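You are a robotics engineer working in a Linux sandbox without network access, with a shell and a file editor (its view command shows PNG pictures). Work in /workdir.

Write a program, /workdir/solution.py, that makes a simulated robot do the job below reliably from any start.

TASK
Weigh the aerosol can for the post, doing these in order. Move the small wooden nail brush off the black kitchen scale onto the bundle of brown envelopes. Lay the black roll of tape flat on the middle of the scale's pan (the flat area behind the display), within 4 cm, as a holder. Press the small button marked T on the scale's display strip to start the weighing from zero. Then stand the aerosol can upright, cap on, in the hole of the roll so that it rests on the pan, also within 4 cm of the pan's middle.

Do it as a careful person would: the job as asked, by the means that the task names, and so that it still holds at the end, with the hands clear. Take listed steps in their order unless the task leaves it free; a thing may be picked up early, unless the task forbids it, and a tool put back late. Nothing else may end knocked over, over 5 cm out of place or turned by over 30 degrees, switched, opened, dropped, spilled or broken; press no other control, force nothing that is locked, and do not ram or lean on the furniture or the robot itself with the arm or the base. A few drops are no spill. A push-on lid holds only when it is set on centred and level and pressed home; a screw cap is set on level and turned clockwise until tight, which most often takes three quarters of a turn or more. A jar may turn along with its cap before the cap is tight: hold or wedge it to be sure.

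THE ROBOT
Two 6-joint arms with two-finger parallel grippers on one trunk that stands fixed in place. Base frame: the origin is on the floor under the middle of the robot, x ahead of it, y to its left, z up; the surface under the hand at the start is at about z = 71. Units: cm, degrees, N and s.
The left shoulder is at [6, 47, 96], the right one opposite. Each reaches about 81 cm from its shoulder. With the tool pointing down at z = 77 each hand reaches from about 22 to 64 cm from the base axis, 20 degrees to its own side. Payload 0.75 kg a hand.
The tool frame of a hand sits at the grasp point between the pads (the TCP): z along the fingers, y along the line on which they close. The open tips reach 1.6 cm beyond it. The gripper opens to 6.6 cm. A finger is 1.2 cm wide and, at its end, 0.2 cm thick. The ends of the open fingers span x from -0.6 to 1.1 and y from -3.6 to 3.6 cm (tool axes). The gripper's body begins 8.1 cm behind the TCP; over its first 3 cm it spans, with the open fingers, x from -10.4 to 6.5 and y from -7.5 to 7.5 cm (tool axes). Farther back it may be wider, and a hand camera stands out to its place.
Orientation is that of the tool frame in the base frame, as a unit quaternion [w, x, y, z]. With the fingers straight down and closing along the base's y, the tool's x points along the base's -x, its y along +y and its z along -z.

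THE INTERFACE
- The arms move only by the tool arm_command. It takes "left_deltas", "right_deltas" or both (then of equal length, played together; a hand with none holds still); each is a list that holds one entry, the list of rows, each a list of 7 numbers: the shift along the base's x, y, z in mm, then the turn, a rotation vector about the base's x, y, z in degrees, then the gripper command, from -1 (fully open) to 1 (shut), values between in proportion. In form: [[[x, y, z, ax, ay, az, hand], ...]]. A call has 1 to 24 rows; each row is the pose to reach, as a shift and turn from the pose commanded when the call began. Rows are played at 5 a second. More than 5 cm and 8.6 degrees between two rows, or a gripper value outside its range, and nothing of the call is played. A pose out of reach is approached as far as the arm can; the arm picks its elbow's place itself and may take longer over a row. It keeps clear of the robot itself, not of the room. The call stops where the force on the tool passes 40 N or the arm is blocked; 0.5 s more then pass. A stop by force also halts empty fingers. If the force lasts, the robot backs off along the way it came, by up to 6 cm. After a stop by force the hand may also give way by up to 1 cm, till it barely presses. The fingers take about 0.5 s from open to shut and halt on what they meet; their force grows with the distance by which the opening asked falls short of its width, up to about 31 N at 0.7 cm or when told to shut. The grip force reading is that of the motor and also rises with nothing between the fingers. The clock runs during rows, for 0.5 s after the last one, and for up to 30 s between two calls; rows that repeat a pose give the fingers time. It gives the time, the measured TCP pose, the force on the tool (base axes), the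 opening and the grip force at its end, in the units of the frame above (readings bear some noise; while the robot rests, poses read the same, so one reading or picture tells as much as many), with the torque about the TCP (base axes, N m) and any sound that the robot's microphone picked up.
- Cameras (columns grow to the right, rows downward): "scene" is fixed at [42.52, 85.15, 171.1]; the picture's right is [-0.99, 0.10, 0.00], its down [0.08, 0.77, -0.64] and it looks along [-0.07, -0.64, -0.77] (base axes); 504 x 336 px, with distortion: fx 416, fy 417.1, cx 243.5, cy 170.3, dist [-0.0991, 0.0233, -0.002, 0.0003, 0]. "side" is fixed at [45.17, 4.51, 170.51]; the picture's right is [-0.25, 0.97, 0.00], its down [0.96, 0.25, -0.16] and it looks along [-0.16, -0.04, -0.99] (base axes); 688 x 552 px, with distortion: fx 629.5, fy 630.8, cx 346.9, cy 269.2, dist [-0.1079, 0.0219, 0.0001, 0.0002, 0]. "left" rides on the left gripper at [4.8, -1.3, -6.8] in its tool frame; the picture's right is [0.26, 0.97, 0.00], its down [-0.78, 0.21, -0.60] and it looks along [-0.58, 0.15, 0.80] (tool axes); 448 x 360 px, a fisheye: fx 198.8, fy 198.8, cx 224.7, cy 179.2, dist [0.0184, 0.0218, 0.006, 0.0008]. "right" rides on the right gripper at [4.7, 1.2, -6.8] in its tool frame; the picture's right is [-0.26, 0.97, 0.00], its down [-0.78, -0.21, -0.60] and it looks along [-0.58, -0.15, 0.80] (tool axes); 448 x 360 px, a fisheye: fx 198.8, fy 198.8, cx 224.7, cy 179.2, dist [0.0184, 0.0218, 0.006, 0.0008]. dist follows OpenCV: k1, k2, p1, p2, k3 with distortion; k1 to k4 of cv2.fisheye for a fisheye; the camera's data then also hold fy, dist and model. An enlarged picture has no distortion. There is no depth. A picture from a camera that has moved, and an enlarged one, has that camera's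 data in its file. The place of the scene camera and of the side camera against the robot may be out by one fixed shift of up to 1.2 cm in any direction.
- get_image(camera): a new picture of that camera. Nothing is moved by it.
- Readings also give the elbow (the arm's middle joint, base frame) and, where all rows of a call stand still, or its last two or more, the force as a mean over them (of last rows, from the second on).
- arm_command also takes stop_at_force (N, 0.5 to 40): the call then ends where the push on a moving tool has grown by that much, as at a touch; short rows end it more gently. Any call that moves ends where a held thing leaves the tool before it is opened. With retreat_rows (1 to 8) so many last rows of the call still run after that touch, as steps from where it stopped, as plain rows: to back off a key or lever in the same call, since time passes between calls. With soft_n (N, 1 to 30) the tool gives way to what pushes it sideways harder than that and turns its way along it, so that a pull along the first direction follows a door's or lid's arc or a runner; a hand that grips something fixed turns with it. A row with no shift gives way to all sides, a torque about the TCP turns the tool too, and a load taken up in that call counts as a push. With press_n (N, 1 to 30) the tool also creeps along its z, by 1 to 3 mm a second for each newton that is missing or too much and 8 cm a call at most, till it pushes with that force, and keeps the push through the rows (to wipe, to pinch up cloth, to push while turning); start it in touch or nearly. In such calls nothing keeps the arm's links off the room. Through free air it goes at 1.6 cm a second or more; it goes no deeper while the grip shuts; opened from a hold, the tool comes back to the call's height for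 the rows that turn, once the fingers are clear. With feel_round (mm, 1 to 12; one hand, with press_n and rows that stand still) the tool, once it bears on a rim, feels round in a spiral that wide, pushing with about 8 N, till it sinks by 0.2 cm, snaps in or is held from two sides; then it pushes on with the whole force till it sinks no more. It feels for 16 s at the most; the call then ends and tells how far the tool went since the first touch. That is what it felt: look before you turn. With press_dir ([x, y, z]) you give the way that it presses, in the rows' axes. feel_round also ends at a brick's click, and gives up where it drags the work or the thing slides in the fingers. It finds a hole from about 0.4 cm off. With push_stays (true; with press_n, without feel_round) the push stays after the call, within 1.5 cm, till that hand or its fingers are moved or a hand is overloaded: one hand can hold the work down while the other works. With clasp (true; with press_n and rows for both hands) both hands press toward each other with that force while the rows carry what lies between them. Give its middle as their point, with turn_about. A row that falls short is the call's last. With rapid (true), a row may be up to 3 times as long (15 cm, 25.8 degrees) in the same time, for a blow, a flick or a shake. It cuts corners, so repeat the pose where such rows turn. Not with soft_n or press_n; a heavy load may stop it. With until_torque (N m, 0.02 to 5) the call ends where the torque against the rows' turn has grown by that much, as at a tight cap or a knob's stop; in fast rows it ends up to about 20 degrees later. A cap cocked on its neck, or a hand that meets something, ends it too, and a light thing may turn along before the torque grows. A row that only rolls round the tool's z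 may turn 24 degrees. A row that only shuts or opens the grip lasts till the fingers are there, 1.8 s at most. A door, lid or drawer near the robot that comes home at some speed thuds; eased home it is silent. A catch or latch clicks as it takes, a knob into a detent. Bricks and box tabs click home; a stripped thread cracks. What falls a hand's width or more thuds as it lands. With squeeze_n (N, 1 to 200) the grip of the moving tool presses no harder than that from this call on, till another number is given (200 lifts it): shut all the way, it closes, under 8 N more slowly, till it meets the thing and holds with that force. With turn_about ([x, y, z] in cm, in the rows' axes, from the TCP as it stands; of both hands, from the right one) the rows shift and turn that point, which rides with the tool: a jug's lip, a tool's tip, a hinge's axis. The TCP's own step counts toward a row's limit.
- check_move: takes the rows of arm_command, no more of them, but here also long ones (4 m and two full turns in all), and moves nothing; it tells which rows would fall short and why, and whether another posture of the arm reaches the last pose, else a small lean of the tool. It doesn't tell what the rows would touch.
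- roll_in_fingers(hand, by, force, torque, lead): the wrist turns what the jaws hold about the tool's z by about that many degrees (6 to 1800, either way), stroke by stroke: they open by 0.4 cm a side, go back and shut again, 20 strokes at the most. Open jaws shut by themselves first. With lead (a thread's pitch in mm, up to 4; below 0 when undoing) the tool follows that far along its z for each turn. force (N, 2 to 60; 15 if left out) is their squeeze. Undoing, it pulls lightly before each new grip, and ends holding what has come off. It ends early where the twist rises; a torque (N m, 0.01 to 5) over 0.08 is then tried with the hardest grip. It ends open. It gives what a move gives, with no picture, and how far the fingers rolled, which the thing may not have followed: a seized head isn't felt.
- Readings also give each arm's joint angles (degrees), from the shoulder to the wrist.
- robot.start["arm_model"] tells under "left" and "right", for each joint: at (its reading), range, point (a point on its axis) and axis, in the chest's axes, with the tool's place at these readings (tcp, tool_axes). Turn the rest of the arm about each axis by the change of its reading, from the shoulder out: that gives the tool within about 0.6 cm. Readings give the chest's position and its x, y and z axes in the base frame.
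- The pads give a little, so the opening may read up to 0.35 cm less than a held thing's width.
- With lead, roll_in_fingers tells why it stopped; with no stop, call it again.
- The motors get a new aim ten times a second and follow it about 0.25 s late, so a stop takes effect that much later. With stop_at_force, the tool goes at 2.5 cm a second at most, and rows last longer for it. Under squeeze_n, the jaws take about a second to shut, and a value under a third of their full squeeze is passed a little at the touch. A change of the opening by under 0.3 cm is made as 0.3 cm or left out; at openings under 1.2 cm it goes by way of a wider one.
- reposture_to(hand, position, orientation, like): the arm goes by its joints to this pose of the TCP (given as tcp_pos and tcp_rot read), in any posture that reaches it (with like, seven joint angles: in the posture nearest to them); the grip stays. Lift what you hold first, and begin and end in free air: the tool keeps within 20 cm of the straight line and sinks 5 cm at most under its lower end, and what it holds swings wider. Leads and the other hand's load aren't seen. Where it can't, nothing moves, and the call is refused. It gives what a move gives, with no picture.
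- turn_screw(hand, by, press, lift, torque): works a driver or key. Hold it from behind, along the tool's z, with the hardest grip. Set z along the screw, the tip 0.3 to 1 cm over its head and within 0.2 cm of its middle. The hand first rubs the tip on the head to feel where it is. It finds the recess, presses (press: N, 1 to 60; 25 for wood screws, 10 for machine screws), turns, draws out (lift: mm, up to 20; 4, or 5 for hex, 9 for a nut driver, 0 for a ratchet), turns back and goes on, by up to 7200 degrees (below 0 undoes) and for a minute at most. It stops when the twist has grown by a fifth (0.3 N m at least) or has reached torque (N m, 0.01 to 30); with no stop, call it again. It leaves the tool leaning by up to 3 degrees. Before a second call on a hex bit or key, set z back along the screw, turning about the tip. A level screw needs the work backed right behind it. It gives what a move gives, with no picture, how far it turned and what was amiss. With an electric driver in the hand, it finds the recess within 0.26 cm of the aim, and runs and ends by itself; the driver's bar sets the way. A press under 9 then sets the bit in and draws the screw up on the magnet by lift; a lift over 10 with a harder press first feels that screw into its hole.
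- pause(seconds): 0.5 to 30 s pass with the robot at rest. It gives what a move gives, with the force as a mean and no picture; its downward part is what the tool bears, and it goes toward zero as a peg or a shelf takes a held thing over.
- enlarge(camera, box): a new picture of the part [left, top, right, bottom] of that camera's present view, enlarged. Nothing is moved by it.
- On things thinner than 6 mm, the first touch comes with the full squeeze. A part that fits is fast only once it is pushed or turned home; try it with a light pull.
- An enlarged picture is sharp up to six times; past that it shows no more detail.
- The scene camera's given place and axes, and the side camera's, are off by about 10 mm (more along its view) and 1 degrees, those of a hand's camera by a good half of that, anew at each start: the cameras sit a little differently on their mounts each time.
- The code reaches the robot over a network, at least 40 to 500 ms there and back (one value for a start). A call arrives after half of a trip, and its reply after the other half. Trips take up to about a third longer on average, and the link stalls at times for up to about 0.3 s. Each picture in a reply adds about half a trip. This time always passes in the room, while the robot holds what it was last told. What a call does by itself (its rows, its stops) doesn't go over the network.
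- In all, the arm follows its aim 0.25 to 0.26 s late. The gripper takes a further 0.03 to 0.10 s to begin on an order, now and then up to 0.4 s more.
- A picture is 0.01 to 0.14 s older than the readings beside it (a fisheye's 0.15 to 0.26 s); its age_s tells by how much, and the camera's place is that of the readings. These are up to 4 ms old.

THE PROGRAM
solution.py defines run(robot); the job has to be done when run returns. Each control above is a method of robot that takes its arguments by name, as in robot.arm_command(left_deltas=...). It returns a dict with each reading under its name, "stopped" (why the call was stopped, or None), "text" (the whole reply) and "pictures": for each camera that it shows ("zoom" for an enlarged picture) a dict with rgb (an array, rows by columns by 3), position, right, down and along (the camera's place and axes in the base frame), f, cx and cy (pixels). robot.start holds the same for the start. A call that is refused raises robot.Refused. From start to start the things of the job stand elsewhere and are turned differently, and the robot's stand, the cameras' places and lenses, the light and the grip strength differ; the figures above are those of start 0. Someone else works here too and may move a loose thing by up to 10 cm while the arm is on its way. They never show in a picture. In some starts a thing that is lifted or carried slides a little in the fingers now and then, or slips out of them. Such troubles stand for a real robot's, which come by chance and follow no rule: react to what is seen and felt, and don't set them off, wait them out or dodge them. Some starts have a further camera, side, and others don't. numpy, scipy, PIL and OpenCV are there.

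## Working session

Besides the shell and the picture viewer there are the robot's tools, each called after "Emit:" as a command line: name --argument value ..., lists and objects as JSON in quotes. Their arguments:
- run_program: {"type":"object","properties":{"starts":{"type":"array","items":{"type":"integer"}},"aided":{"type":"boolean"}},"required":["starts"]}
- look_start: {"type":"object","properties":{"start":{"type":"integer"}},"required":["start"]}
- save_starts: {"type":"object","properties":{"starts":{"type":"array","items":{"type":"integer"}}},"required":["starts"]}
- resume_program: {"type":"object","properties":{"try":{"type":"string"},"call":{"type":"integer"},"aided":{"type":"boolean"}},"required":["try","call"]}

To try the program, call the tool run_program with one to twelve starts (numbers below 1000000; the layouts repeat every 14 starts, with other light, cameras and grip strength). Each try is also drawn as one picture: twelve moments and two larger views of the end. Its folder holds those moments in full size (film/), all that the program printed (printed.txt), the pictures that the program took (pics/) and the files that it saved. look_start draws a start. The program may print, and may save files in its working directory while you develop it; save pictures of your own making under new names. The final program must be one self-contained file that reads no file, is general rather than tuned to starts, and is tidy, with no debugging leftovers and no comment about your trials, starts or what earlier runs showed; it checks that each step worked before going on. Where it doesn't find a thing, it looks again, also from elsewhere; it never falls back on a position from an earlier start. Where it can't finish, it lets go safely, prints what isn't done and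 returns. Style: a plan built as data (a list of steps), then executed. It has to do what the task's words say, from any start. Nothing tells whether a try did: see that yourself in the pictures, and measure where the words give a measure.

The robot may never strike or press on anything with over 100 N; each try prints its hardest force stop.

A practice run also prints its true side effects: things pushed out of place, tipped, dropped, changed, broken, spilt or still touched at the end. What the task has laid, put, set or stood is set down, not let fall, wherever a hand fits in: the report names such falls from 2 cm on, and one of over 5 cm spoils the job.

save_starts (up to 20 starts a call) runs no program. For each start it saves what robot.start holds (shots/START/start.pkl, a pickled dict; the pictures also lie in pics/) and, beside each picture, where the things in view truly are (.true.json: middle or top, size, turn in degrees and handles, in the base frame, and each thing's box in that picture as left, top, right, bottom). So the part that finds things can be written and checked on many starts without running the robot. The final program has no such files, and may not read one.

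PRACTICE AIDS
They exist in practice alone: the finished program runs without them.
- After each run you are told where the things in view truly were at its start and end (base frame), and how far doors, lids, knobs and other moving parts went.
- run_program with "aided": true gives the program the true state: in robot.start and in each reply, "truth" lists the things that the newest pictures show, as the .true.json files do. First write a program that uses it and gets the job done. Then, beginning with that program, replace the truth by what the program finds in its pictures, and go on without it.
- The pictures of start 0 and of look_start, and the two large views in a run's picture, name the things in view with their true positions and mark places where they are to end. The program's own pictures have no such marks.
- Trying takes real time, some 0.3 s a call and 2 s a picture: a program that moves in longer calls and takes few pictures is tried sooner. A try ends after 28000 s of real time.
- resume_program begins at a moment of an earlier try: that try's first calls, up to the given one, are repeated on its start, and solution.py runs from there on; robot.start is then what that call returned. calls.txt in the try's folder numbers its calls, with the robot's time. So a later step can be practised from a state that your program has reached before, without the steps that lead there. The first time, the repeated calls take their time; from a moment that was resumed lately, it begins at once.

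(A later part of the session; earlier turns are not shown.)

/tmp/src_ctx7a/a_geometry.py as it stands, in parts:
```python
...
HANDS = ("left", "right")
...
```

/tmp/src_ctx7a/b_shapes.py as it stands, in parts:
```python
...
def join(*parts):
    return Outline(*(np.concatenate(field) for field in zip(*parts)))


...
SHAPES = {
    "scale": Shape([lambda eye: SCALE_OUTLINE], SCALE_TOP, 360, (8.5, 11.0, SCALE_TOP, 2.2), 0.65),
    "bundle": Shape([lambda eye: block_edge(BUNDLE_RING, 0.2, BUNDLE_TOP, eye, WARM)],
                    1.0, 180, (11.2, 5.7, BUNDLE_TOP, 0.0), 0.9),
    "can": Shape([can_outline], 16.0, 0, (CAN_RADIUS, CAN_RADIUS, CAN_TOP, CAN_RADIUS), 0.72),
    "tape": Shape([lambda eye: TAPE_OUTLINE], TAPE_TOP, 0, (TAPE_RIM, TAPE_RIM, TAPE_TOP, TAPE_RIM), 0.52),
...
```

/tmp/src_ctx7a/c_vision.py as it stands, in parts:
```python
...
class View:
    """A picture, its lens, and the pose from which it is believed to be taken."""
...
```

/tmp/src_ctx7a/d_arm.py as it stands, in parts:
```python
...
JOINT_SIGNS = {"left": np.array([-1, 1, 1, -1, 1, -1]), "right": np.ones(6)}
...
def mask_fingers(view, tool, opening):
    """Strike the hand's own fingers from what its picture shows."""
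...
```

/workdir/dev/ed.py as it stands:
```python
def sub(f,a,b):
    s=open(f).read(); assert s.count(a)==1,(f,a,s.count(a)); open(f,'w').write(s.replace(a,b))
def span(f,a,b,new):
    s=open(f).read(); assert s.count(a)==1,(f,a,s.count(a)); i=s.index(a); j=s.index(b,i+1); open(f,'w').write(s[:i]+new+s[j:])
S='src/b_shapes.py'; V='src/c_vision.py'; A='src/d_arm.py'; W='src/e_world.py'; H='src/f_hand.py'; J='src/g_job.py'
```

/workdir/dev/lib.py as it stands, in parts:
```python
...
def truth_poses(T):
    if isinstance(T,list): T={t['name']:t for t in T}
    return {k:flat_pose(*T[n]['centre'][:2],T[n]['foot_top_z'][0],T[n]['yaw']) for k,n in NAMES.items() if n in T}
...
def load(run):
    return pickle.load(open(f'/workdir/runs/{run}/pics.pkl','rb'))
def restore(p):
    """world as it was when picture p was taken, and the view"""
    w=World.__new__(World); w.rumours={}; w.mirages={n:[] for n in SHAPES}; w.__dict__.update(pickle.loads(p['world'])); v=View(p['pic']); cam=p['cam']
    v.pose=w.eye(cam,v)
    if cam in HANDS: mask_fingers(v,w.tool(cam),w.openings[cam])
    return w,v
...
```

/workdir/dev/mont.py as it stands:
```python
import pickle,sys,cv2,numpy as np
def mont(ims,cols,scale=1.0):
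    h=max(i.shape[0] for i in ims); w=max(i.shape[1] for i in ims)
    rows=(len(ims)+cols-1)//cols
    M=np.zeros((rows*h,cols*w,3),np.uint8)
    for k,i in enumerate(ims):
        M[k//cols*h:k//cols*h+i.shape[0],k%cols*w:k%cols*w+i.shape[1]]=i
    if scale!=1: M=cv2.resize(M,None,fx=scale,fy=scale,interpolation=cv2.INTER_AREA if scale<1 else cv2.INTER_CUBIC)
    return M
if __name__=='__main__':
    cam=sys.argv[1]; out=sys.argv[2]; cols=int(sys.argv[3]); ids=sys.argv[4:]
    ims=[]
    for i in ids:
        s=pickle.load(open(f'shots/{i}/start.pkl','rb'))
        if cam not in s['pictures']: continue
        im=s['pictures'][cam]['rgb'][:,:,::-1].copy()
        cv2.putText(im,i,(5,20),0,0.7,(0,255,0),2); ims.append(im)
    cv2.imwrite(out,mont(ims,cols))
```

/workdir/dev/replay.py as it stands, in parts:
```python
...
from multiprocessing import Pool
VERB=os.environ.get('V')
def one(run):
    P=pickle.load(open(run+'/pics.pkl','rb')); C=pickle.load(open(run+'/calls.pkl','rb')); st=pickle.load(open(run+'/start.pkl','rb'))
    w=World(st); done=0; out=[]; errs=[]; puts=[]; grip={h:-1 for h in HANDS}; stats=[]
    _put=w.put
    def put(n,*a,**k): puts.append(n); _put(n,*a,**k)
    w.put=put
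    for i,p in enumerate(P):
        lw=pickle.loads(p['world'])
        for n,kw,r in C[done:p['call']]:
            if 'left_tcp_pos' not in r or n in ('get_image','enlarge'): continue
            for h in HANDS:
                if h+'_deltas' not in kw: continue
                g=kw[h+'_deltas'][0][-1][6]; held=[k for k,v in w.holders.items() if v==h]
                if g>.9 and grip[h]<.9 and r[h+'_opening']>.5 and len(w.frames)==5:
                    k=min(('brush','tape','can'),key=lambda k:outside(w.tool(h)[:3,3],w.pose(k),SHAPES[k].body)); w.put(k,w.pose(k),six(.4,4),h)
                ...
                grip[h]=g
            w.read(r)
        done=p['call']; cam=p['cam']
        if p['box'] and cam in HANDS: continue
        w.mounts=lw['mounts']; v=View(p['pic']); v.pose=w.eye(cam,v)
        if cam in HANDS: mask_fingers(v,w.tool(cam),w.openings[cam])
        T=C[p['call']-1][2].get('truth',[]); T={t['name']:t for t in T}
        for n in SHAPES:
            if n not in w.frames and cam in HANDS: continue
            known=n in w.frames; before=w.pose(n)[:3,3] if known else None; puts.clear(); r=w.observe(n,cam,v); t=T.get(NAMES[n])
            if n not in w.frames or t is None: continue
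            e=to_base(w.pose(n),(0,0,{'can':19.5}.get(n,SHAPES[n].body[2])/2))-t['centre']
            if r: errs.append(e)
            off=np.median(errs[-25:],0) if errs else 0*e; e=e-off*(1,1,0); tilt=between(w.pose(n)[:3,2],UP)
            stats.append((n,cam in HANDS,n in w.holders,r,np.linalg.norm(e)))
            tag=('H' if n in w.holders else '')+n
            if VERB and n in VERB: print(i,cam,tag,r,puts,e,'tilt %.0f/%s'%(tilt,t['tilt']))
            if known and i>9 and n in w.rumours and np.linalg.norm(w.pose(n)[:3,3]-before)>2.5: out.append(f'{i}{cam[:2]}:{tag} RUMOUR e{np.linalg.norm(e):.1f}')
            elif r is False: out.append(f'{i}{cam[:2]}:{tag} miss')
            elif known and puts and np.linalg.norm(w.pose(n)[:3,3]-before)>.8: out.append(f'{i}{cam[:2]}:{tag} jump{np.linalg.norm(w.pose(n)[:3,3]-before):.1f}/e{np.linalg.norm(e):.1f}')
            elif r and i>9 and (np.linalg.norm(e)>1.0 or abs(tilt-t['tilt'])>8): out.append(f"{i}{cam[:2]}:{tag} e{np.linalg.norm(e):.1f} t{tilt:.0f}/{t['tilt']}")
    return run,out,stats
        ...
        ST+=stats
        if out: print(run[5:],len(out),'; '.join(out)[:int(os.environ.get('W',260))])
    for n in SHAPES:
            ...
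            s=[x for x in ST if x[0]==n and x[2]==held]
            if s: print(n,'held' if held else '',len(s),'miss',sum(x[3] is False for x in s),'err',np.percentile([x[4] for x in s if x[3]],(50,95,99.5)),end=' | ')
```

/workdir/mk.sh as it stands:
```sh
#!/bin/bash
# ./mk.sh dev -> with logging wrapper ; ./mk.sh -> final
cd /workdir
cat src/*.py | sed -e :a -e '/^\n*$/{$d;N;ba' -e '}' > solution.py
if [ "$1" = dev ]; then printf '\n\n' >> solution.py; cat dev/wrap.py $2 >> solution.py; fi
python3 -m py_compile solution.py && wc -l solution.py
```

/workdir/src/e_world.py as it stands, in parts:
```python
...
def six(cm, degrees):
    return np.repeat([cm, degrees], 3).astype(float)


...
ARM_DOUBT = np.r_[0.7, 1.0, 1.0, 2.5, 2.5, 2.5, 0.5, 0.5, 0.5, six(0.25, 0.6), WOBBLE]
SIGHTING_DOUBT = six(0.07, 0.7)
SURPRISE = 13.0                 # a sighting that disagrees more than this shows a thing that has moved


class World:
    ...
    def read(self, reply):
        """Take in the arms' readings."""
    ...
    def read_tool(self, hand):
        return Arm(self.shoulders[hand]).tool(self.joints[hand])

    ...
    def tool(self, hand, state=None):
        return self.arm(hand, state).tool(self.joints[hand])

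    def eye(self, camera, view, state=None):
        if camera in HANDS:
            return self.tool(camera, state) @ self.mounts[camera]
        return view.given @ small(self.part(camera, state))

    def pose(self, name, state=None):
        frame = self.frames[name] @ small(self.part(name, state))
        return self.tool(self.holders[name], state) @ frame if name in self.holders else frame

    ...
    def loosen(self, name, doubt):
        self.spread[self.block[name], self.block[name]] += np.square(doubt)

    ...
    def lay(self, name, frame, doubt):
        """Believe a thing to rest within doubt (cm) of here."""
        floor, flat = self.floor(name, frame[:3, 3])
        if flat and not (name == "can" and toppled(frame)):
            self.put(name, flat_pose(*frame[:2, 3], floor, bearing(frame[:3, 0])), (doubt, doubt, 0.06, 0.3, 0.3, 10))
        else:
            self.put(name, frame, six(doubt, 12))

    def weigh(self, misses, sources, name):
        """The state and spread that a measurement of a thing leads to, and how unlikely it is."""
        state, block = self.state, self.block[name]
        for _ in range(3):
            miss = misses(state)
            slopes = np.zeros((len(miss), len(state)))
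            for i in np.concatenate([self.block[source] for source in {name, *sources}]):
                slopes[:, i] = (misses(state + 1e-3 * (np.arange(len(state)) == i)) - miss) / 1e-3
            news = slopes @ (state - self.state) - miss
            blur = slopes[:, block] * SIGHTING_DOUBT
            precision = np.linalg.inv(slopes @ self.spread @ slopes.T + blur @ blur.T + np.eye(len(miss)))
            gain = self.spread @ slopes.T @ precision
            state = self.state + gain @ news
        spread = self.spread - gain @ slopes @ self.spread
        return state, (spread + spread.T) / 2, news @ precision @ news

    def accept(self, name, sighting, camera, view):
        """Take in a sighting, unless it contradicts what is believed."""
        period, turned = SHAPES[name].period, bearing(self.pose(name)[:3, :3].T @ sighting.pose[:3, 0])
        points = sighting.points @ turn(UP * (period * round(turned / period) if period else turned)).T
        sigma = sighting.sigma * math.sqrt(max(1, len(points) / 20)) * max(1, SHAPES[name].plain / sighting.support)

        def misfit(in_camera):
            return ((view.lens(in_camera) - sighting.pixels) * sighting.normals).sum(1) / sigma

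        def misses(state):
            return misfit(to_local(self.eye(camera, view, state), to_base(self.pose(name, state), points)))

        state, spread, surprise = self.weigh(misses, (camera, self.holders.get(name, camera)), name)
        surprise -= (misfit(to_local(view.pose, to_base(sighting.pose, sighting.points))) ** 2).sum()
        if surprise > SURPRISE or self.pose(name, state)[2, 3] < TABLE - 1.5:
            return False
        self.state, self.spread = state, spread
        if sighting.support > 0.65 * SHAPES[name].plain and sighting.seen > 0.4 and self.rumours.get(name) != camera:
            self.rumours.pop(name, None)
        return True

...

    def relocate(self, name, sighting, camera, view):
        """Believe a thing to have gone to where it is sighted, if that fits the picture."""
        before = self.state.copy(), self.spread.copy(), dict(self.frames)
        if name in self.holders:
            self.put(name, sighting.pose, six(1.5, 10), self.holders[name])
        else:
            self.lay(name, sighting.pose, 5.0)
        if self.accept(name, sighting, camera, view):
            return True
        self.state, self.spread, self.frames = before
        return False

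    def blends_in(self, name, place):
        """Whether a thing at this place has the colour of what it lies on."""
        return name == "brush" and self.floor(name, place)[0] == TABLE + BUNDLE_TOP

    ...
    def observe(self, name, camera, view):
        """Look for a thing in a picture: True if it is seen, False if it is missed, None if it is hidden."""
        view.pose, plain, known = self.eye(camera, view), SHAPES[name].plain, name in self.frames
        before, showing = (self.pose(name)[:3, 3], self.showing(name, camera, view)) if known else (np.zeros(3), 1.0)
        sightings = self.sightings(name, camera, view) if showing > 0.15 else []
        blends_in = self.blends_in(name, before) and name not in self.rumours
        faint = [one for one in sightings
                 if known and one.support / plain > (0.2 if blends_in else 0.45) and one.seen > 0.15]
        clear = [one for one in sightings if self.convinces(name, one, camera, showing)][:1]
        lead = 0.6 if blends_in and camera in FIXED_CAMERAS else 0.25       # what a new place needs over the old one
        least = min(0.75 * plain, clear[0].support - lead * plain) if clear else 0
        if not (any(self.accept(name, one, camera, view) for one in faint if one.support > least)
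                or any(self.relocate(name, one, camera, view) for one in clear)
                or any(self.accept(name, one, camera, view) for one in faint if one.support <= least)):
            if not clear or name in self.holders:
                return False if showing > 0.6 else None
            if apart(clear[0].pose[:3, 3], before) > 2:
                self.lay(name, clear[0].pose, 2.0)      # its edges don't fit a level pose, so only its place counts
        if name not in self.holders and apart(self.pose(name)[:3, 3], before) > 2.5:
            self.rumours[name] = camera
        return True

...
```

```bash
cd /workdir && cp -r src /tmp/src_ctx7b && cat > /tmp/e4.py <<'EOF'
exec(open('dev/ed.py').read())
sub(W,'''SIGHTING_DOUBT = six(0.07, 0.7)
''','''SIGHTING_DOUBT = six(0.07, 0.7)
SWELL = 0.5                     # the pixels by which a whole outline may seem too wide or too narrow
''')
sub(W,'''    def weigh(self, misses, sources, name):''','''    def weigh(self, misses, swell, sources, name):''')
sub(W,'''            blur = slopes[:, block] * SIGHTING_DOUBT
''','''            blur = np.column_stack([slopes[:, block] * SIGHTING_DOUBT, swell])
''')
sub(W,'''self.weigh(misses, (camera,''','''self.weigh(misses, SWELL / sigma, (camera,''')
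span(W,'    def relocate(self, name, sighting, camera, view):','    def blends_in(','''    def suppose(self, name, sighting, camera, view, gone, astray):
        """Take in a sighting if it fits, given that the thing has gone there, or the camera's arm astray, or both."""
        before = self.state.copy(), self.spread.copy(), dict(self.frames)
        if astray:
            self.loosen(camera, ARM_DOUBT)
        if gone and name in self.holders:
            self.put(name, sighting.pose, six(1.5, 10), self.holders[name])
        elif gone:
            self.lay(name, sighting.pose, 5.0)
        if self.accept(name, sighting, camera, view):
            return True
        self.state, self.spread, self.frames = before
        return False

    def explain(self, name, sighting, camera, view):
        """Take in a sighting that contradicts what is believed, by the likeliest supposition that fits."""
        suppositions = [(True, False)]
        if camera in HANDS and name not in self.holders and sighting.support > 0.8 * SHAPES[name].plain:
            steady = name == "scale" and name in self.frames
            suppositions = [(False, True)] * steady + [(True, False), (True, True)]
        return any(self.suppose(name, sighting, camera, view, *supposition) for supposition in suppositions)

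''')
sub(W,'self.relocate(name, one, camera, view)','self.explain(name, one, camera, view)')
sub(W,'''        self.spread[self.block[name], self.block[name]] += np.square(doubt)''','''        self.spread[self.block[name], self.block[name]] += np.square(doubt)''')
R='dev/replay.py'
sub(R,"VERB=os.environ.get('V')","VERB=os.environ.get('V'); exec(os.environ.get('X',''))")
sub(R,"if n not in w.frames and cam in HANDS: continue","if n not in w.frames and cam in HANDS and not (p['marks'].get(n) or [0])[0]: continue")
sub(R,"stats.append((n,cam in HANDS,n in w.holders,r,np.linalg.norm(e)))","stats.append((n,cam in HANDS,n in w.holders,r,np.linalg.norm(e),bool(known and puts and i>9 and np.linalg.norm(w.pose(n)[:3,3]-before)<2.5),ast.pop() if ast else 0)); ast.clear()")
sub(R,"    w.put=put\n","    w.put=put; ast=[]; _lo=w.loosen\n    def lo(n,d):\n        if n in HANDS: ast.append(1)\n        _lo(n,d)\n    w.loosen=lo\n")
sub(R,"'err',np.percentile","'puts hand/fixed',sum(x[5] and x[1] for x in s),sum(x[5] and not x[1] for x in s),'astray',sum(x[6] for x in s),'err',np.percentile")
sub(R,"end=' | ')","end='\\n')")
sub(R,"if out: print(","if out and os.environ.get('W')!='0': print(")
EOF
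python3 /tmp/e4.py && (for X in "SWELL=0;World.explain=lambda w,*a:w.suppose(*a,True,False)" "SWELL=0" "SWELL=0.5"; do echo "## $X"; X="$X" W=0 python3 dev/replay.py '039_start1[45789]' '039_start2*' '042_*'; done) > /tmp/exp1.txt 2>&1; cat /tmp/exp1.txt
```

```text
Still running in the background as job /tmp/bash_jobs.1000/05e6ddd19f07 (pid 11649).
```

```bash
cat /tmp/exp1.txt
```

```text
## SWELL=0;World.explain=lambda w,*a:w.suppose(*a,True,False)
scale  1404 miss 0 puts hand/fixed 0 0 astray 0 err [0.09 0.28 0.65]
bundle  1546 miss 3 puts hand/fixed 6 59 astray 0 err [0.15 0.71 1.51]
can  1212 miss 9 puts hand/fixed 0 0 astray 0 err [0.13 0.51 1.18]
can held 335 miss 2 puts hand/fixed 0 0 astray 0 err [0.2  0.36 0.43]
tape  1430 miss 1 puts hand/fixed 0 2 astray 0 err [0.09 0.51 1.06]
tape held 114 miss 2 puts hand/fixed 0 0 astray 0 err [0.23 0.51 0.77]
brush  1440 miss 0 puts hand/fixed 9 6 astray 0 err [0.25 0.6  1.57]
brush held 106 miss 0 puts hand/fixed 3 1 astray 0 err [0.23 0.4  0.59]
## SWELL=0
scale  1404 miss 0 puts hand/fixed 0 0 astray 0 err [0.09 0.28 0.65]
bundle  1546 miss 3 puts hand/fixed 6 82 astray 2 err [0.16 0.78 1.82]
can  1212 miss 8 puts hand/fixed 0 0 astray 0 err [0.13 0.51 1.18]
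can held 335 miss 2 puts hand/fixed 0 0 astray 0 err [0.21 0.36 0.44]
tape  1430 miss 1 puts hand/fixed 0 2 astray 0 err [0.1  0.51 1.06]
tape held 114 miss 2 puts hand/fixed 0 0 astray 0 err [0.25 0.52 0.77]
brush  1440 miss 0 puts hand/fixed 7 6 astray 4 err [0.22 0.65 1.71]
brush held 106 miss 0 puts hand/fixed 3 1 astray 0 err [0.23 0.4  0.59]
## SWELL=0.5
scale  1404 miss 0 puts hand/fixed 0 0 astray 0 err [0.1  0.29 0.68]
bundle  1546 miss 0 puts hand/fixed 3 9 astray 0 err [0.16 0.59 1.73]
can  1212 miss 10 puts hand/fixed 0 0 astray 0 err [0.14 0.43 1.16]
can held 335 miss 3 puts hand/fixed 0 0 astray 0 err [0.15 0.31 0.41]
tape  1430 miss 1 puts hand/fixed 0 1 astray 0 err [0.1  0.39 0.91]
tape held 114 miss 1 puts hand/fixed 0 0 astray 0 err [0.21 0.41 0.64]
brush  1440 miss 0 puts hand/fixed 3 3 astray 0 err [0.21 0.57 1.57]
brush held 106 miss 0 puts hand/fixed 1 0 astray 0 err [0.21 0.38 0.5 ]
```

```bash
cd /workdir; cat > /tmp/s16.py <<'EOF'
exec(open('/workdir/dev/lib.py').read())
P=load('042_start205'); T={}
for p in P: T={**p['truth'],**T}
TP=truth_poses(T)
def go(w,i,tag):
    p=P[i]; l=pickle.loads(p['world']); cam=p['cam']
    w.read({h+'_joint angles':np.insert(l['joints'][h]*JOINT_SIGNS[h],2,0) for h in HANDS}|{h+'_opening':l['openings'][h] for h in HANDS})
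    v=View(p['pic']); v.pose=w.eye(cam,v)
    if cam in HANDS: mask_fingers(v,w.tool(cam),w.openings[cam])
    r={n:w.observe(n,cam,v) for n in SHAPES}
    TT=truth_poses({**T,**p['truth']})
    if cam=='left': print(tag,i,''.join({True:'+',False:'-',None:'.'}[x] for x in r.values()),'tool-read',w.tool('left')[:3,3]-w.read_tool('left')[:3,3],*[f"{n} {(w.pose(n)[:3,3]-TT[n][:3,3])[:2]}" for n in ('scale','tape','brush')])
for first,seq in ((8,range(8,17)),(14,range(14,17)),(59,[59]),(69,[69])):
    w,_=restore(P[first])
    for i in seq: go(w,i,f'from {first}:')
EOF
python3 /tmp/s16.py
```

```text
from 8: 8 ++... tool-read [ 0.44  0.87 -0.3 ] scale [0.13 0.29] tape [0.08 0.44] brush [0.33 0.03]
from 8: 14 ++..+ tool-read [ 0.66 -0.88 -0.1 ] scale [ 0.24 -0.02] tape [0.14 0.07] brush [ 0.47 -0.21]
from 8: 15 +...+ tool-read [ 0.58 -0.93 -0.07] scale [ 0.21 -0.02] tape [0.12 0.08] brush [ 0.44 -0.2 ]
from 8: 16 +...+ tool-read [ 0.54 -0.9  -0.06] scale [ 0.21 -0.02] tape [0.12 0.07] brush [ 0.44 -0.2 ]
from 14: 14 +...+ tool-read [ 0.67 -0.79 -0.13] scale [ 0.08 -0.31] tape [ 0.11 -0.21] brush [ 0.34 -0.34]
from 14: 15 +...+ tool-read [ 0.41 -1.01 -0.12] scale [ 0.06 -0.28] tape [ 0.11 -0.17] brush [ 0.2  -0.29]
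from 14: 16 +...+ tool-read [ 0.37 -1.05 -0.07] scale [ 0.07 -0.27] tape [ 0.11 -0.17] brush [ 0.25 -0.34]
from 59: 59 +.++. tool-read [-0.12 -0.16 -1.31] scale [0.23 0.13] tape [0.26 0.13] brush [ 0.29 -0.11]
from 69: 69 +.++. tool-read [ 0.17 -0.   -1.04] scale [0.27 0.14] tape [0.31 0.15] brush [ 0.37 -0.11]
```

```bash
cd /workdir && ./mk.sh dev
```

```text
1674 solution.py
```

Emit:
run_program --starts '[205,212,213,214,215,216,217,218,219,220,221,222]' --aided true

```text
start 205: the program ran to its end; ended at 192 s after 142 calls; force stops 0; side effects: none; picture: runs/043_start205/film.png
truly, at the start (base frame, cm): nail brush middle [49.4, 0.6, 74.5], turned 175.0 degrees; bundle of envelopes middle [41.3, 21.3, 71.7], turned -56.0 degrees; duct tape middle [32.6, -22.1, 73.4], turned -161.0 degrees; kitchen scale pan top [43.8, -5.0, 72.8], turned -90.0 degrees; kitchen scale tare button middle [33.4, -10.5, 72.9], slid to -0.0 (shut 0.0, open 0.2); air freshener can middle [47.1, -31.0, 80.7], turned 138.0 degrees; lid middle [47.1, -31.0, 90.0], turned 138.0 degrees; kitchen scale middle [42.0, -5.0, 71.9], turned -90.0 degrees
truly, at the end (base frame, cm): nail brush middle [41.6, 21.2, 74.1], turned -91.0 degrees; bundle of envelopes middle [41.3, 21.3, 71.7], turned -56.0 degrees; duct tape middle [43.6, -5.0, 75.2], turned -125.0 degrees; kitchen scale pan top [43.8, -5.0, 72.8], turned -90.0 degrees; kitchen scale tare button middle [33.4, -10.5, 72.9], slid to -0.0 (shut 0.0, open 0.2); air freshener can middle [43.7, -4.8, 82.5], turned 177.0 degrees
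truly, parts that move: kitchen scale tare button slides from 0 (shut) to 2 (open) mm: -0 at the start, -0 to 1 on the way, -0 at the end; shoe box lid turns from 0 (shut) to 165 (open) degrees: -0 at the start, -0 to -0 on the way, -0 at the end; front short carton flap turns from 0 (shut) to 160 (open) degrees: -0 at the start, -0 to -0 on the way, -0 at the end
t 191.2 cpu 38 calls 142 pics 78 troubles 0

start 212: the program ran to its end; ended at 196 s after 134 calls; force stops 0; side effects: none; picture: runs/043_start212/film.png
truly, at the start (base frame, cm): nail brush middle [43.5, -3.1, 74.5], turned 95.0 degrees; bundle of envelopes middle [53.3, 22.5, 71.7], turned -109.0 degrees; duct tape middle [41.4, -29.4, 73.4], turned 97.0 degrees; kitchen scale pan top [48.8, 0.0, 72.8], turned -90.0 degrees; kitchen scale tare button middle [38.4, -5.5, 72.9], slid to -0.0 (shut 0.0, open 0.2); air freshener can middle [69.4, -17.2, 80.7], turned 129.0 degrees; kitchen scale middle [47.0, 0.0, 71.9], turned -90.0 degrees; lid middle [69.4, -17.2, 90.0], turned 129.0 degrees
truly, at the end (base frame, cm): nail brush middle [53.7, 22.4, 74.1], turned 79.0 degrees; bundle of envelopes middle [53.4, 22.5, 71.7], turned -109.0 degrees; duct tape middle [49.1, -0.2, 75.2], turned 36.0 degrees; kitchen scale pan top [48.8, 0.0, 72.8], turned -90.0 degrees; kitchen scale tare button middle [38.4, -5.5, 72.9], slid to -0.0 (shut 0.0, open 0.2); air freshener can middle [49.1, 0.1, 82.5], turned 155.0 degrees
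truly, parts that move: kitchen scale tare button slides from 0 (shut) to 2 (open) mm: -0 at the start, -0 to 2 on the way, -0 at the end; shoe box lid turns from 0 (shut) to 165 (open) degrees: -0 at the start, -0 to -0 on the way, -0 at the end; front short carton flap turns from 0 (shut) to 160 (open) degrees: -0 at the start, -0 to -0 on the way, -0 at the end; left long carton flap turns from 0 (shut) to 160 (open) degrees: 0 at the start, 0 to 0 on the way, 0 at the end; right long carton flap turns from 0 (shut) to 160 (open) degrees: 0 at the start, 0 to 0 on the way, 0 at the end
t 194.7 cpu 42 calls 134 pics 72 troubles 0

start 213: the program ran to its end; ended at 210 s after 141 calls; force stops 0; side effects: none; picture: runs/043_start213/film.png
truly, at the start (base frame, cm): nail brush middle [47.3, 6.7, 74.5], turned 18.0 degrees; bundle of envelopes middle [60.0, 30.1, 71.7], turned 178.0 degrees; duct tape middle [39.5, -22.8, 73.4], turned 126.0 degrees; kitchen scale pan top [48.8, 5.0, 72.8], turned -90.0 degrees; kitchen scale tare button middle [38.4, -0.5, 72.9], slid to -0.0 (shut 0.0, open 0.2); air freshener can middle [62.7, -19.8, 80.7], turned -17.0 degrees; kitchen scale middle [47.0, 5.0, 71.9], turned -90.0 degrees; lid middle [62.7, -19.8, 90.0], turned -17.0 degrees
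truly, at the end (base frame, cm): nail brush middle [60.3, 30.1, 74.1], turned 11.0 degrees; bundle of envelopes middle [60.0, 30.1, 71.7], turned 178.0 degrees; duct tape middle [48.8, 4.9, 75.2], turned 36.0 degrees; kitchen scale pan top [48.8, 5.0, 72.8], turned -90.0 degrees; kitchen scale tare button middle [38.4, -0.5, 72.9], slid to -0.0 (shut 0.0, open 0.2); air freshener can middle [48.8, 5.0, 82.5], turned 7.0 degrees; lid middle [48.8, 5.0, 91.8], turned 7.0 degrees
truly, parts that move: kitchen scale tare button slides from 0 (shut) to 2 (open) mm: -0 at the start, -0 to 2 on the way, -0 at the end; shoe box lid turns from 0 (shut) to 165 (open) degrees: -0 at the start, -0 to -0 on the way, -0 at the end; front short carton flap turns from 0 (shut) to 160 (open) degrees: -0 at the start, -0 to -0 on the way, -0 at the end; left long carton flap turns from 0 (shut) to 160 (open) degrees: 0 at the start, 0 to 0 on the way, 0 at the end; right long carton flap turns from 0 (shut) to 160 (open) degrees: 0 at the start, 0 to 0 on the way, 0 at the end
t 209.1 cpu 43 calls 141 pics 78 troubles 0

start 214: the program ran to its end; ended at 194 s after 138 calls; force stops 0; side effects: none; picture: runs/043_start214/film.png
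truly, at the start (base frame, cm): nail brush middle [38.8, 10.2, 74.5], turned 14.0 degrees; bundle of envelopes middle [48.3, 31.0, 71.7], turned -159.0 degrees; duct tape middle [33.6, -15.2, 73.4], turned 30.0 degrees; kitchen scale pan top [43.8, 5.0, 72.8], turned -90.0 degrees; kitchen scale tare button middle [33.4, -0.5, 72.9], slid to -0.0 (shut 0.0, open 0.2); air freshener can middle [56.4, -16.1, 80.7], turned 44.0 degrees; lid middle [56.4, -16.1, 90.0], turned 44.0 degrees; kitchen scale middle [42.0, 5.0, 71.9], turned -90.0 degrees
truly, at the end (base frame, cm): nail brush middle [48.5, 30.9, 74.1], turned -2.0 degrees; bundle of envelopes middle [48.5, 30.9, 71.7], turned -159.0 degrees; duct tape middle [43.3, 5.1, 75.2], turned -32.0 degrees; kitchen scale pan top [43.8, 5.0, 72.8], turned -90.0 degrees; kitchen scale tare button middle [33.4, -0.5, 72.9], slid to -0.0 (shut 0.0, open 0.2); air freshener can middle [43.2, 5.4, 82.5], turned 67.0 degrees; lid middle [43.2, 5.4, 91.8], turned 67.0 degrees
truly, parts that move: kitchen scale tare button slides from 0 (shut) to 2 (open) mm: -0 at the start, -0 to 2 on the way, -0 at the end; shoe box lid turns from 0 (shut) to 165 (open) degrees: -0 at the start, -0 to -0 on the way, -0 at the end; front short carton flap turns from 0 (shut) to 160 (open) degrees: -0 at the start, -0 to -0 on the way, -0 at the end; left long carton flap turns from 0 (shut) to 160 (open) degrees: 0 at the start, 0 to 0 on the way, 0 at the end; right long carton flap turns from 0 (shut) to 160 (open) degrees: 0 at the start, 0 to 0 on the way, 0 at the end
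t 193.5 cpu 43 calls 138 pics 78 troubles 0

start 215: the program ran to its end; ended at 212 s after 135 calls; force stops 0; side effects: none; picture: runs/043_start215/film.png
truly, at the start (base frame, cm): nail brush middle [38.7, -6.6, 74.5], turned 131.0 degrees; bundle of envelopes middle [44.9, 33.4, 71.7], turned 86.0 degrees; duct tape middle [33.6, -20.9, 73.4], turned -95.0 degrees; kitchen scale pan top [43.8, -5.0, 72.8], turned -90.0 degrees; kitchen scale tare button middle [33.4, -10.5, 72.9], slid to -0.0 (shut 0.0, open 0.2); air freshener can middle [60.5, -24.8, 80.7], turned 2.0 degrees; lid middle [60.5, -24.8, 90.0], turned 2.0 degrees; kitchen scale middle [42.0, -5.0, 71.9], turned -90.0 degrees
truly, at the end (base frame, cm): nail brush middle [45.0, 33.4, 74.1], turned -139.0 degrees; bundle of envelopes middle [45.1, 33.3, 71.7], turned 86.0 degrees; duct tape middle [43.4, -4.9, 75.2], turned -125.0 degrees; kitchen scale pan top [43.8, -5.0, 72.8], turned -90.0 degrees; kitchen scale tare button middle [33.4, -10.5, 72.9], slid to -0.0 (shut 0.0, open 0.2); air freshener can middle [43.5, -4.6, 82.5], turned 30.0 degrees
truly, parts that move: kitchen scale tare button slides from 0 (shut) to 2 (open) mm: -0 at the start, -0 to 1.5 on the way, -0 at the end; front short carton flap turns from 0 (shut) to 160 (open) degrees: -0 at the start, -0 to -0 on the way, -0 at the end; left long carton flap turns from 0 (shut) to 160 (open) degrees: 0 at the start, 0 to 0 on the way, 0 at the end; right long carton flap turns from 0 (shut) to 160 (open) degrees: 0 at the start, 0 to 0 on the way, 0 at the end
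t 210.6 cpu 40 calls 135 pics 72 troubles 0

start 216: the program ran to its end; ended at 250 s after 131 calls; force stops 0; side effects: none; picture: runs/043_start216/film.png
truly, at the start (base frame, cm): nail brush middle [47.4, 9.7, 74.5], turned -7.0 degrees; bundle of envelopes middle [63.2, 28.8, 71.7], turned 59.0 degrees; duct tape middle [45.4, -16.5, 73.4], turned 50.0 degrees; kitchen scale pan top [48.8, 5.0, 72.8], turned -90.0 degrees; kitchen scale tare button middle [38.4, -0.5, 72.9], slid to -0.0 (shut 0.0, open 0.2); air freshener can middle [67.5, -17.7, 80.7], turned 9.0 degrees; lid middle [67.5, -17.7, 90.0], turned 9.0 degrees; kitchen scale middle [47.0, 5.0, 71.9], turned -90.0 degrees; front short carton flap middle [82.5, -22.1, 85.5], turned to -0.0 degrees (shut 0.0, open 160.0)
truly, at the end (base frame, cm): nail brush middle [63.3, 28.8, 74.1], turned 0.0 degrees; bundle of envelopes middle [63.2, 28.8, 71.7], turned 59.0 degrees; duct tape middle [48.9, 5.7, 75.2], turned -5.0 degrees; kitchen scale pan top [48.8, 5.0, 72.8], turned -90.0 degrees; kitchen scale tare button middle [38.4, -0.5, 72.9], slid to -0.0 (shut 0.0, open 0.2); air freshener can middle [49.0, 5.9, 82.5], turned 41.0 degrees; lid middle [49.0, 5.9, 91.8], turned 41.0 degrees
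truly, parts that move: kitchen scale tare button slides from 0 (shut) to 2 (open) mm: -0 at the start, -0 to 2 on the way, -0 at the end; front short carton flap turns from 0 (shut) to 160 (open) degrees: -0 at the start, -0 to -0 on the way, -0 at the end; shoe box lid turns from 0 (shut) to 165 (open) degrees: -0 at the start, -0 to -0 on the way, -0 at the end; left long carton flap turns from 0 (shut) to 160 (open) degrees: 0 at the start, 0 to 0 on the way, 0 at the end; right long carton flap turns from 0 (shut) to 160 (open) degrees: 0 at the start, 0 to 0 on the way, 0 at the end
t 247.3 cpu 35 calls 131 pics 72 troubles 0

start 217: the program ran to its end; ended at 195 s after 131 calls; force stops 0; side effects: none; picture: runs/043_start217/film.png
truly, at the start (base frame, cm): nail brush middle [36.1, -2.3, 74.5], turned -77.0 degrees; bundle of envelopes middle [49.7, 18.8, 71.7], turned 23.0 degrees; duct tape middle [39.6, -25.2, 73.4], turned 40.0 degrees; kitchen scale pan top [43.8, -5.0, 72.8], turned -90.0 degrees; kitchen scale tare button middle [33.4, -10.5, 72.9], slid to -0.0 (shut 0.0, open 0.2); air freshener can middle [60.7, -25.3, 80.7], turned 71.0 degrees; kitchen scale middle [42.0, -5.0, 71.9], turned -90.0 degrees; lid middle [60.7, -25.3, 90.0], turned 71.0 degrees
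truly, at the end (base frame, cm): nail brush middle [50.0, 18.6, 74.1], turned -40.0 degrees; bundle of envelopes middle [49.8, 18.7, 71.7], turned 23.0 degrees; duct tape middle [43.5, -4.9, 75.2], turned 30.0 degrees; kitchen scale pan top [43.8, -5.0, 72.8], turned -90.0 degrees; kitchen scale tare button middle [33.4, -10.5, 72.9], slid to -0.0 (shut 0.0, open 0.2); air freshener can middle [43.4, -4.4, 82.5], turned 104.0 degrees
truly, parts that move: kitchen scale tare button slides from 0 (shut) to 2 (open) mm: -0 at the start, -0 to 1.7 on the way, -0 at the end; shoe box lid turns from 0 (shut) to 165 (open) degrees: -0 at the start, -0 to -0 on the way, -0 at the end; front short carton flap turns from 0 (shut) to 160 (open) degrees: -0 at the start, -0 to -0 on the way, -0 at the end; left long carton flap turns from 0 (shut) to 160 (open) degrees: 0 at the start, 0 to 0 on the way, 0 at the end; right long carton flap turns from 0 (shut) to 160 (open) degrees: 0 at the start, 0 to 0 on the way, 0 at the end
t 193.7 cpu 37 calls 131 pics 72 troubles 0

start 218: the program ran to its end; ended at 213 s after 136 calls; force stops 0; side effects: none; picture: runs/043_start218/film.png
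truly, at the start (base frame, cm): nail brush middle [45.3, 1.2, 74.5], turned -21.0 degrees; bundle of envelopes middle [57.8, 19.1, 71.7], turned 177.0 degrees; duct tape middle [35.1, -31.2, 73.4], turned -15.0 degrees; kitchen scale pan top [43.8, 0.0, 72.8], turned -90.0 degrees; kitchen scale tare button middle [33.4, -5.5, 72.9], slid to -0.0 (shut 0.0, open 0.2); air freshener can middle [46.5, -27.5, 80.7], turned 0.0 degrees; lid middle [46.5, -27.5, 90.0], turned 0.0 degrees; kitchen scale middle [42.0, 0.0, 71.9], turned -90.0 degrees
truly, at the end (base frame, cm): nail brush middle [57.8, 18.9, 74.1], turned -20.0 degrees; bundle of envelopes middle [57.8, 19.1, 71.7], turned 177.0 degrees; duct tape middle [43.8, 0.0, 75.2], turned -15.0 degrees; kitchen scale tare button middle [33.4, -5.5, 72.9], slid to -0.0 (shut 0.0, open 0.2); air freshener can middle [43.8, 0.1, 82.5], turned 33.0 degrees
truly, parts that move: kitchen scale tare button slides from 0 (shut) to 2 (open) mm: -0 at the start, -0 to 1.7 on the way, -0 at the end; front short carton flap turns from 0 (shut) to 160 (open) degrees: -0 at the start, -0 to -0 on the way, -0 at the end; shoe box lid turns from 0 (shut) to 165 (open) degrees: -0 at the start, -0 to -0 on the way, -0 at the end
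t 211.5 cpu 46 calls 136 pics 73 troubles 0

start 219: the program ran to its end; ended at 270 s after 184 calls; force stops 0; side effects: none; picture: runs/043_start219/film.png
truly, at the start (base frame, cm): nail brush middle [49.4, 0.6, 74.5], turned 175.0 degrees; bundle of envelopes middle [41.3, 21.3, 71.7], turned -56.0 degrees; duct tape middle [32.6, -22.1, 73.4], turned -161.0 degrees; kitchen scale pan top [43.8, -5.0, 72.8], turned -90.0 degrees; kitchen scale tare button middle [33.4, -10.5, 72.9], slid to -0.0 (shut 0.0, open 0.2); air freshener can middle [47.1, -31.0, 80.7], turned 138.0 degrees; lid middle [47.1, -31.0, 90.0], turned 138.0 degrees; kitchen scale middle [42.0, -5.0, 71.9], turned -90.0 degrees; front short carton flap middle [77.5, -32.1, 85.5], turned to -0.0 degrees (shut 0.0, open 160.0)
truly, at the end (base frame, cm): nail brush middle [41.2, 21.1, 74.1], turned -102.0 degrees; bundle of envelopes middle [41.3, 21.3, 71.7], turned -56.0 degrees; duct tape middle [43.7, -4.9, 75.2], turned 167.0 degrees; kitchen scale pan top [43.8, -5.0, 72.8], turned -90.0 degrees; kitchen scale tare button middle [33.4, -10.5, 72.9], slid to -0.0 (shut 0.0, open 0.2); air freshener can middle [43.8, -4.7, 82.5], turned 155.0 degrees
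truly, parts that move: kitchen scale tare button slides from 0 (shut) to 2 (open) mm: -0 at the start, -0 to 1.4 on the way, -0 at the end; front short carton flap turns from 0 (shut) to 160 (open) degrees: -0 at the start, -0 to -0 on the way, -0 at the end; shoe box lid turns from 0 (shut) to 165 (open) degrees: -0 at the start, -0 to -0 on the way, -0 at the end
Trouble: the can needs a new grip
t 269.2 cpu 51 calls 184 pics 104 troubles 1

start 220: the program ran to its end; ended at 194 s after 137 calls; force stops 0; side effects: none; picture: runs/043_start220/film.png
truly, at the start (base frame, cm): nail brush middle [49.1, 9.3, 74.5], turned 46.0 degrees; bundle of envelopes middle [48.0, 30.0, 71.7], turned -166.0 degrees; duct tape middle [33.7, -21.2, 73.4], turned 57.0 degrees; kitchen scale pan top [43.8, 5.0, 72.8], turned -90.0 degrees; kitchen scale tare button middle [33.4, -0.5, 72.9], slid to -0.0 (shut 0.0, open 0.2); air freshener can middle [58.2, -3.6, 80.7], turned -173.0 degrees; kitchen scale middle [42.0, 5.0, 71.9], turned -90.0 degrees; lid middle [58.2, -3.6, 90.0], turned -173.0 degrees
truly, at the end (base frame, cm): nail brush middle [48.3, 30.0, 74.1], turned 99.0 degrees; bundle of envelopes middle [48.0, 30.0, 71.7], turned -166.0 degrees; duct tape middle [43.2, 5.0, 75.2], turned -15.0 degrees; kitchen scale pan top [43.8, 5.0, 72.8], turned -90.0 degrees; kitchen scale tare button middle [33.4, -0.5, 72.9], slid to -0.0 (shut 0.0, open 0.2); air freshener can middle [43.2, 5.2, 82.5], turned -156.0 degrees; lid middle [43.2, 5.2, 91.8], turned -156.0 degrees
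truly, parts that move: kitchen scale tare button slides from 0 (shut) to 2 (open) mm: -0 at the start, -0 to 2 on the way, -0 at the end; front short carton flap turns from 0 (shut) to 160 (open) degrees: -0 at the start, -0 to -0 on the way, -0 at the end; shoe box lid turns from 0 (shut) to 165 (open) degrees: -0 at the start, -0 to -0 on the way, -0 at the end; left long carton flap turns from 0 (shut) to 160 (open) degrees: 0 at the start, 0 to 0 on the way, 0 at the end; right long carton flap turns from 0 (shut) to 160 (open) degrees: 0 at the start, 0 to 0 on the way, 0 at the end
t 192.8 cpu 39 calls 137 pics 77 troubles 0

start 221: the program ran to its end; ended at 224 s after 133 calls; force stops 0; side effects: none; picture: runs/043_start221/film.png
truly, at the start (base frame, cm): nail brush middle [46.9, 0.3, 74.5], turned 8.0 degrees; bundle of envelopes middle [48.4, 32.6, 71.7], turned -124.0 degrees; duct tape middle [40.4, -29.3, 73.4], turned -27.0 degrees; kitchen scale pan top [48.8, -5.0, 72.8], turned -90.0 degrees; kitchen scale tare button middle [38.4, -10.5, 72.9], slid to -0.0 (shut 0.0, open 0.2); air freshener can middle [55.4, -22.4, 80.7], turned -36.0 degrees; lid middle [55.4, -22.4, 90.0], turned -36.0 degrees; kitchen scale middle [47.0, -5.0, 71.9], turned -90.0 degrees
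truly, at the end (base frame, cm): nail brush middle [48.9, 32.5, 74.1], turned 98.0 degrees; bundle of envelopes middle [48.4, 32.6, 71.7], turned -124.0 degrees; duct tape middle [48.5, -4.9, 75.2], turned -69.0 degrees; kitchen scale pan top [48.8, -5.0, 72.8], turned -90.0 degrees; kitchen scale tare button middle [38.4, -10.5, 72.9], slid to -0.0 (shut 0.0, open 0.2); air freshener can middle [48.5, -4.6, 82.5], turned -11.0 degrees
truly, parts that move: kitchen scale tare button slides from 0 (shut) to 2 (open) mm: -0 at the start, -0 to 2 on the way, -0 at the end; front short carton flap turns from 0 (shut) to 160 (open) degrees: -0 at the start, -0 to -0 on the way, -0 at the end; left long carton flap turns from 0 (shut) to 160 (open) degrees: 0 at the start, 0 to 0 on the way, 0 at the end
t 222.5 cpu 33 calls 133 pics 72 troubles 0

start 222: the program ran to its end; ended at 194 s after 130 calls; force stops 0; side effects: none; picture: runs/043_start222/film.png
truly, at the start (base frame, cm): nail brush middle [36.0, 1.8, 74.5], turned 129.0 degrees; bundle of envelopes middle [46.3, 32.3, 71.7], turned 163.0 degrees; duct tape middle [31.4, -25.3, 73.4], turned -47.0 degrees; kitchen scale pan top [38.8, 5.0, 72.8], turned -90.0 degrees; kitchen scale tare button middle [28.4, -0.5, 72.9], slid to -0.0 (shut 0.0, open 0.2); air freshener can middle [58.2, -8.6, 80.7], turned -10.0 degrees; lid middle [58.2, -8.6, 90.0], turned -10.0 degrees; kitchen scale middle [37.0, 5.0, 71.9], turned -90.0 degrees; front short carton flap middle [72.5, -22.1, 85.5], turned to -0.0 degrees (shut 0.0, open 160.0); shoe box lid middle [83.6, 29.4, 83.5], turned to -0.0 degrees (shut 0.0, open 165.0); shoe box middle [83.5, 30.9, 77.4], turned -88.0 degrees
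truly, at the end (base frame, cm): nail brush middle [46.4, 32.2, 74.1], turned 159.0 degrees; bundle of envelopes middle [46.3, 32.3, 71.7], turned 163.0 degrees; duct tape middle [38.3, 5.3, 75.2], turned -107.0 degrees; kitchen scale pan top [38.8, 5.0, 72.8], turned -90.0 degrees; kitchen scale tare button middle [28.4, -0.5, 72.9], slid to -0.0 (shut 0.0, open 0.2); air freshener can middle [38.4, 5.3, 82.5], turned 13.0 degrees; lid middle [38.4, 5.3, 91.8], turned 13.0 degrees
truly, parts that move: kitchen scale tare button slides from 0 (shut) to 2 (open) mm: -0 at the start, -0 to 1.6 on the way, -0 at the end; front short carton flap turns from 0 (shut) to 160 (open) degrees: -0 at the start, -0 to -0 on the way, -0 at the end; shoe box lid turns from 0 (shut) to 165 (open) degrees: -0 at the start, -0 to -0 on the way, -0 at the end; left long carton flap turns from 0 (shut) to 160 (open) degrees: 0 at the start, 0 to 0 on the way, 0 at the end; right long carton flap turns from 0 (shut) to 160 (open) degrees: 0 at the start, 0 to 0 on the way, 0 at the end
t 192.2 cpu 54 calls 130 pics 72 troubles 0
```

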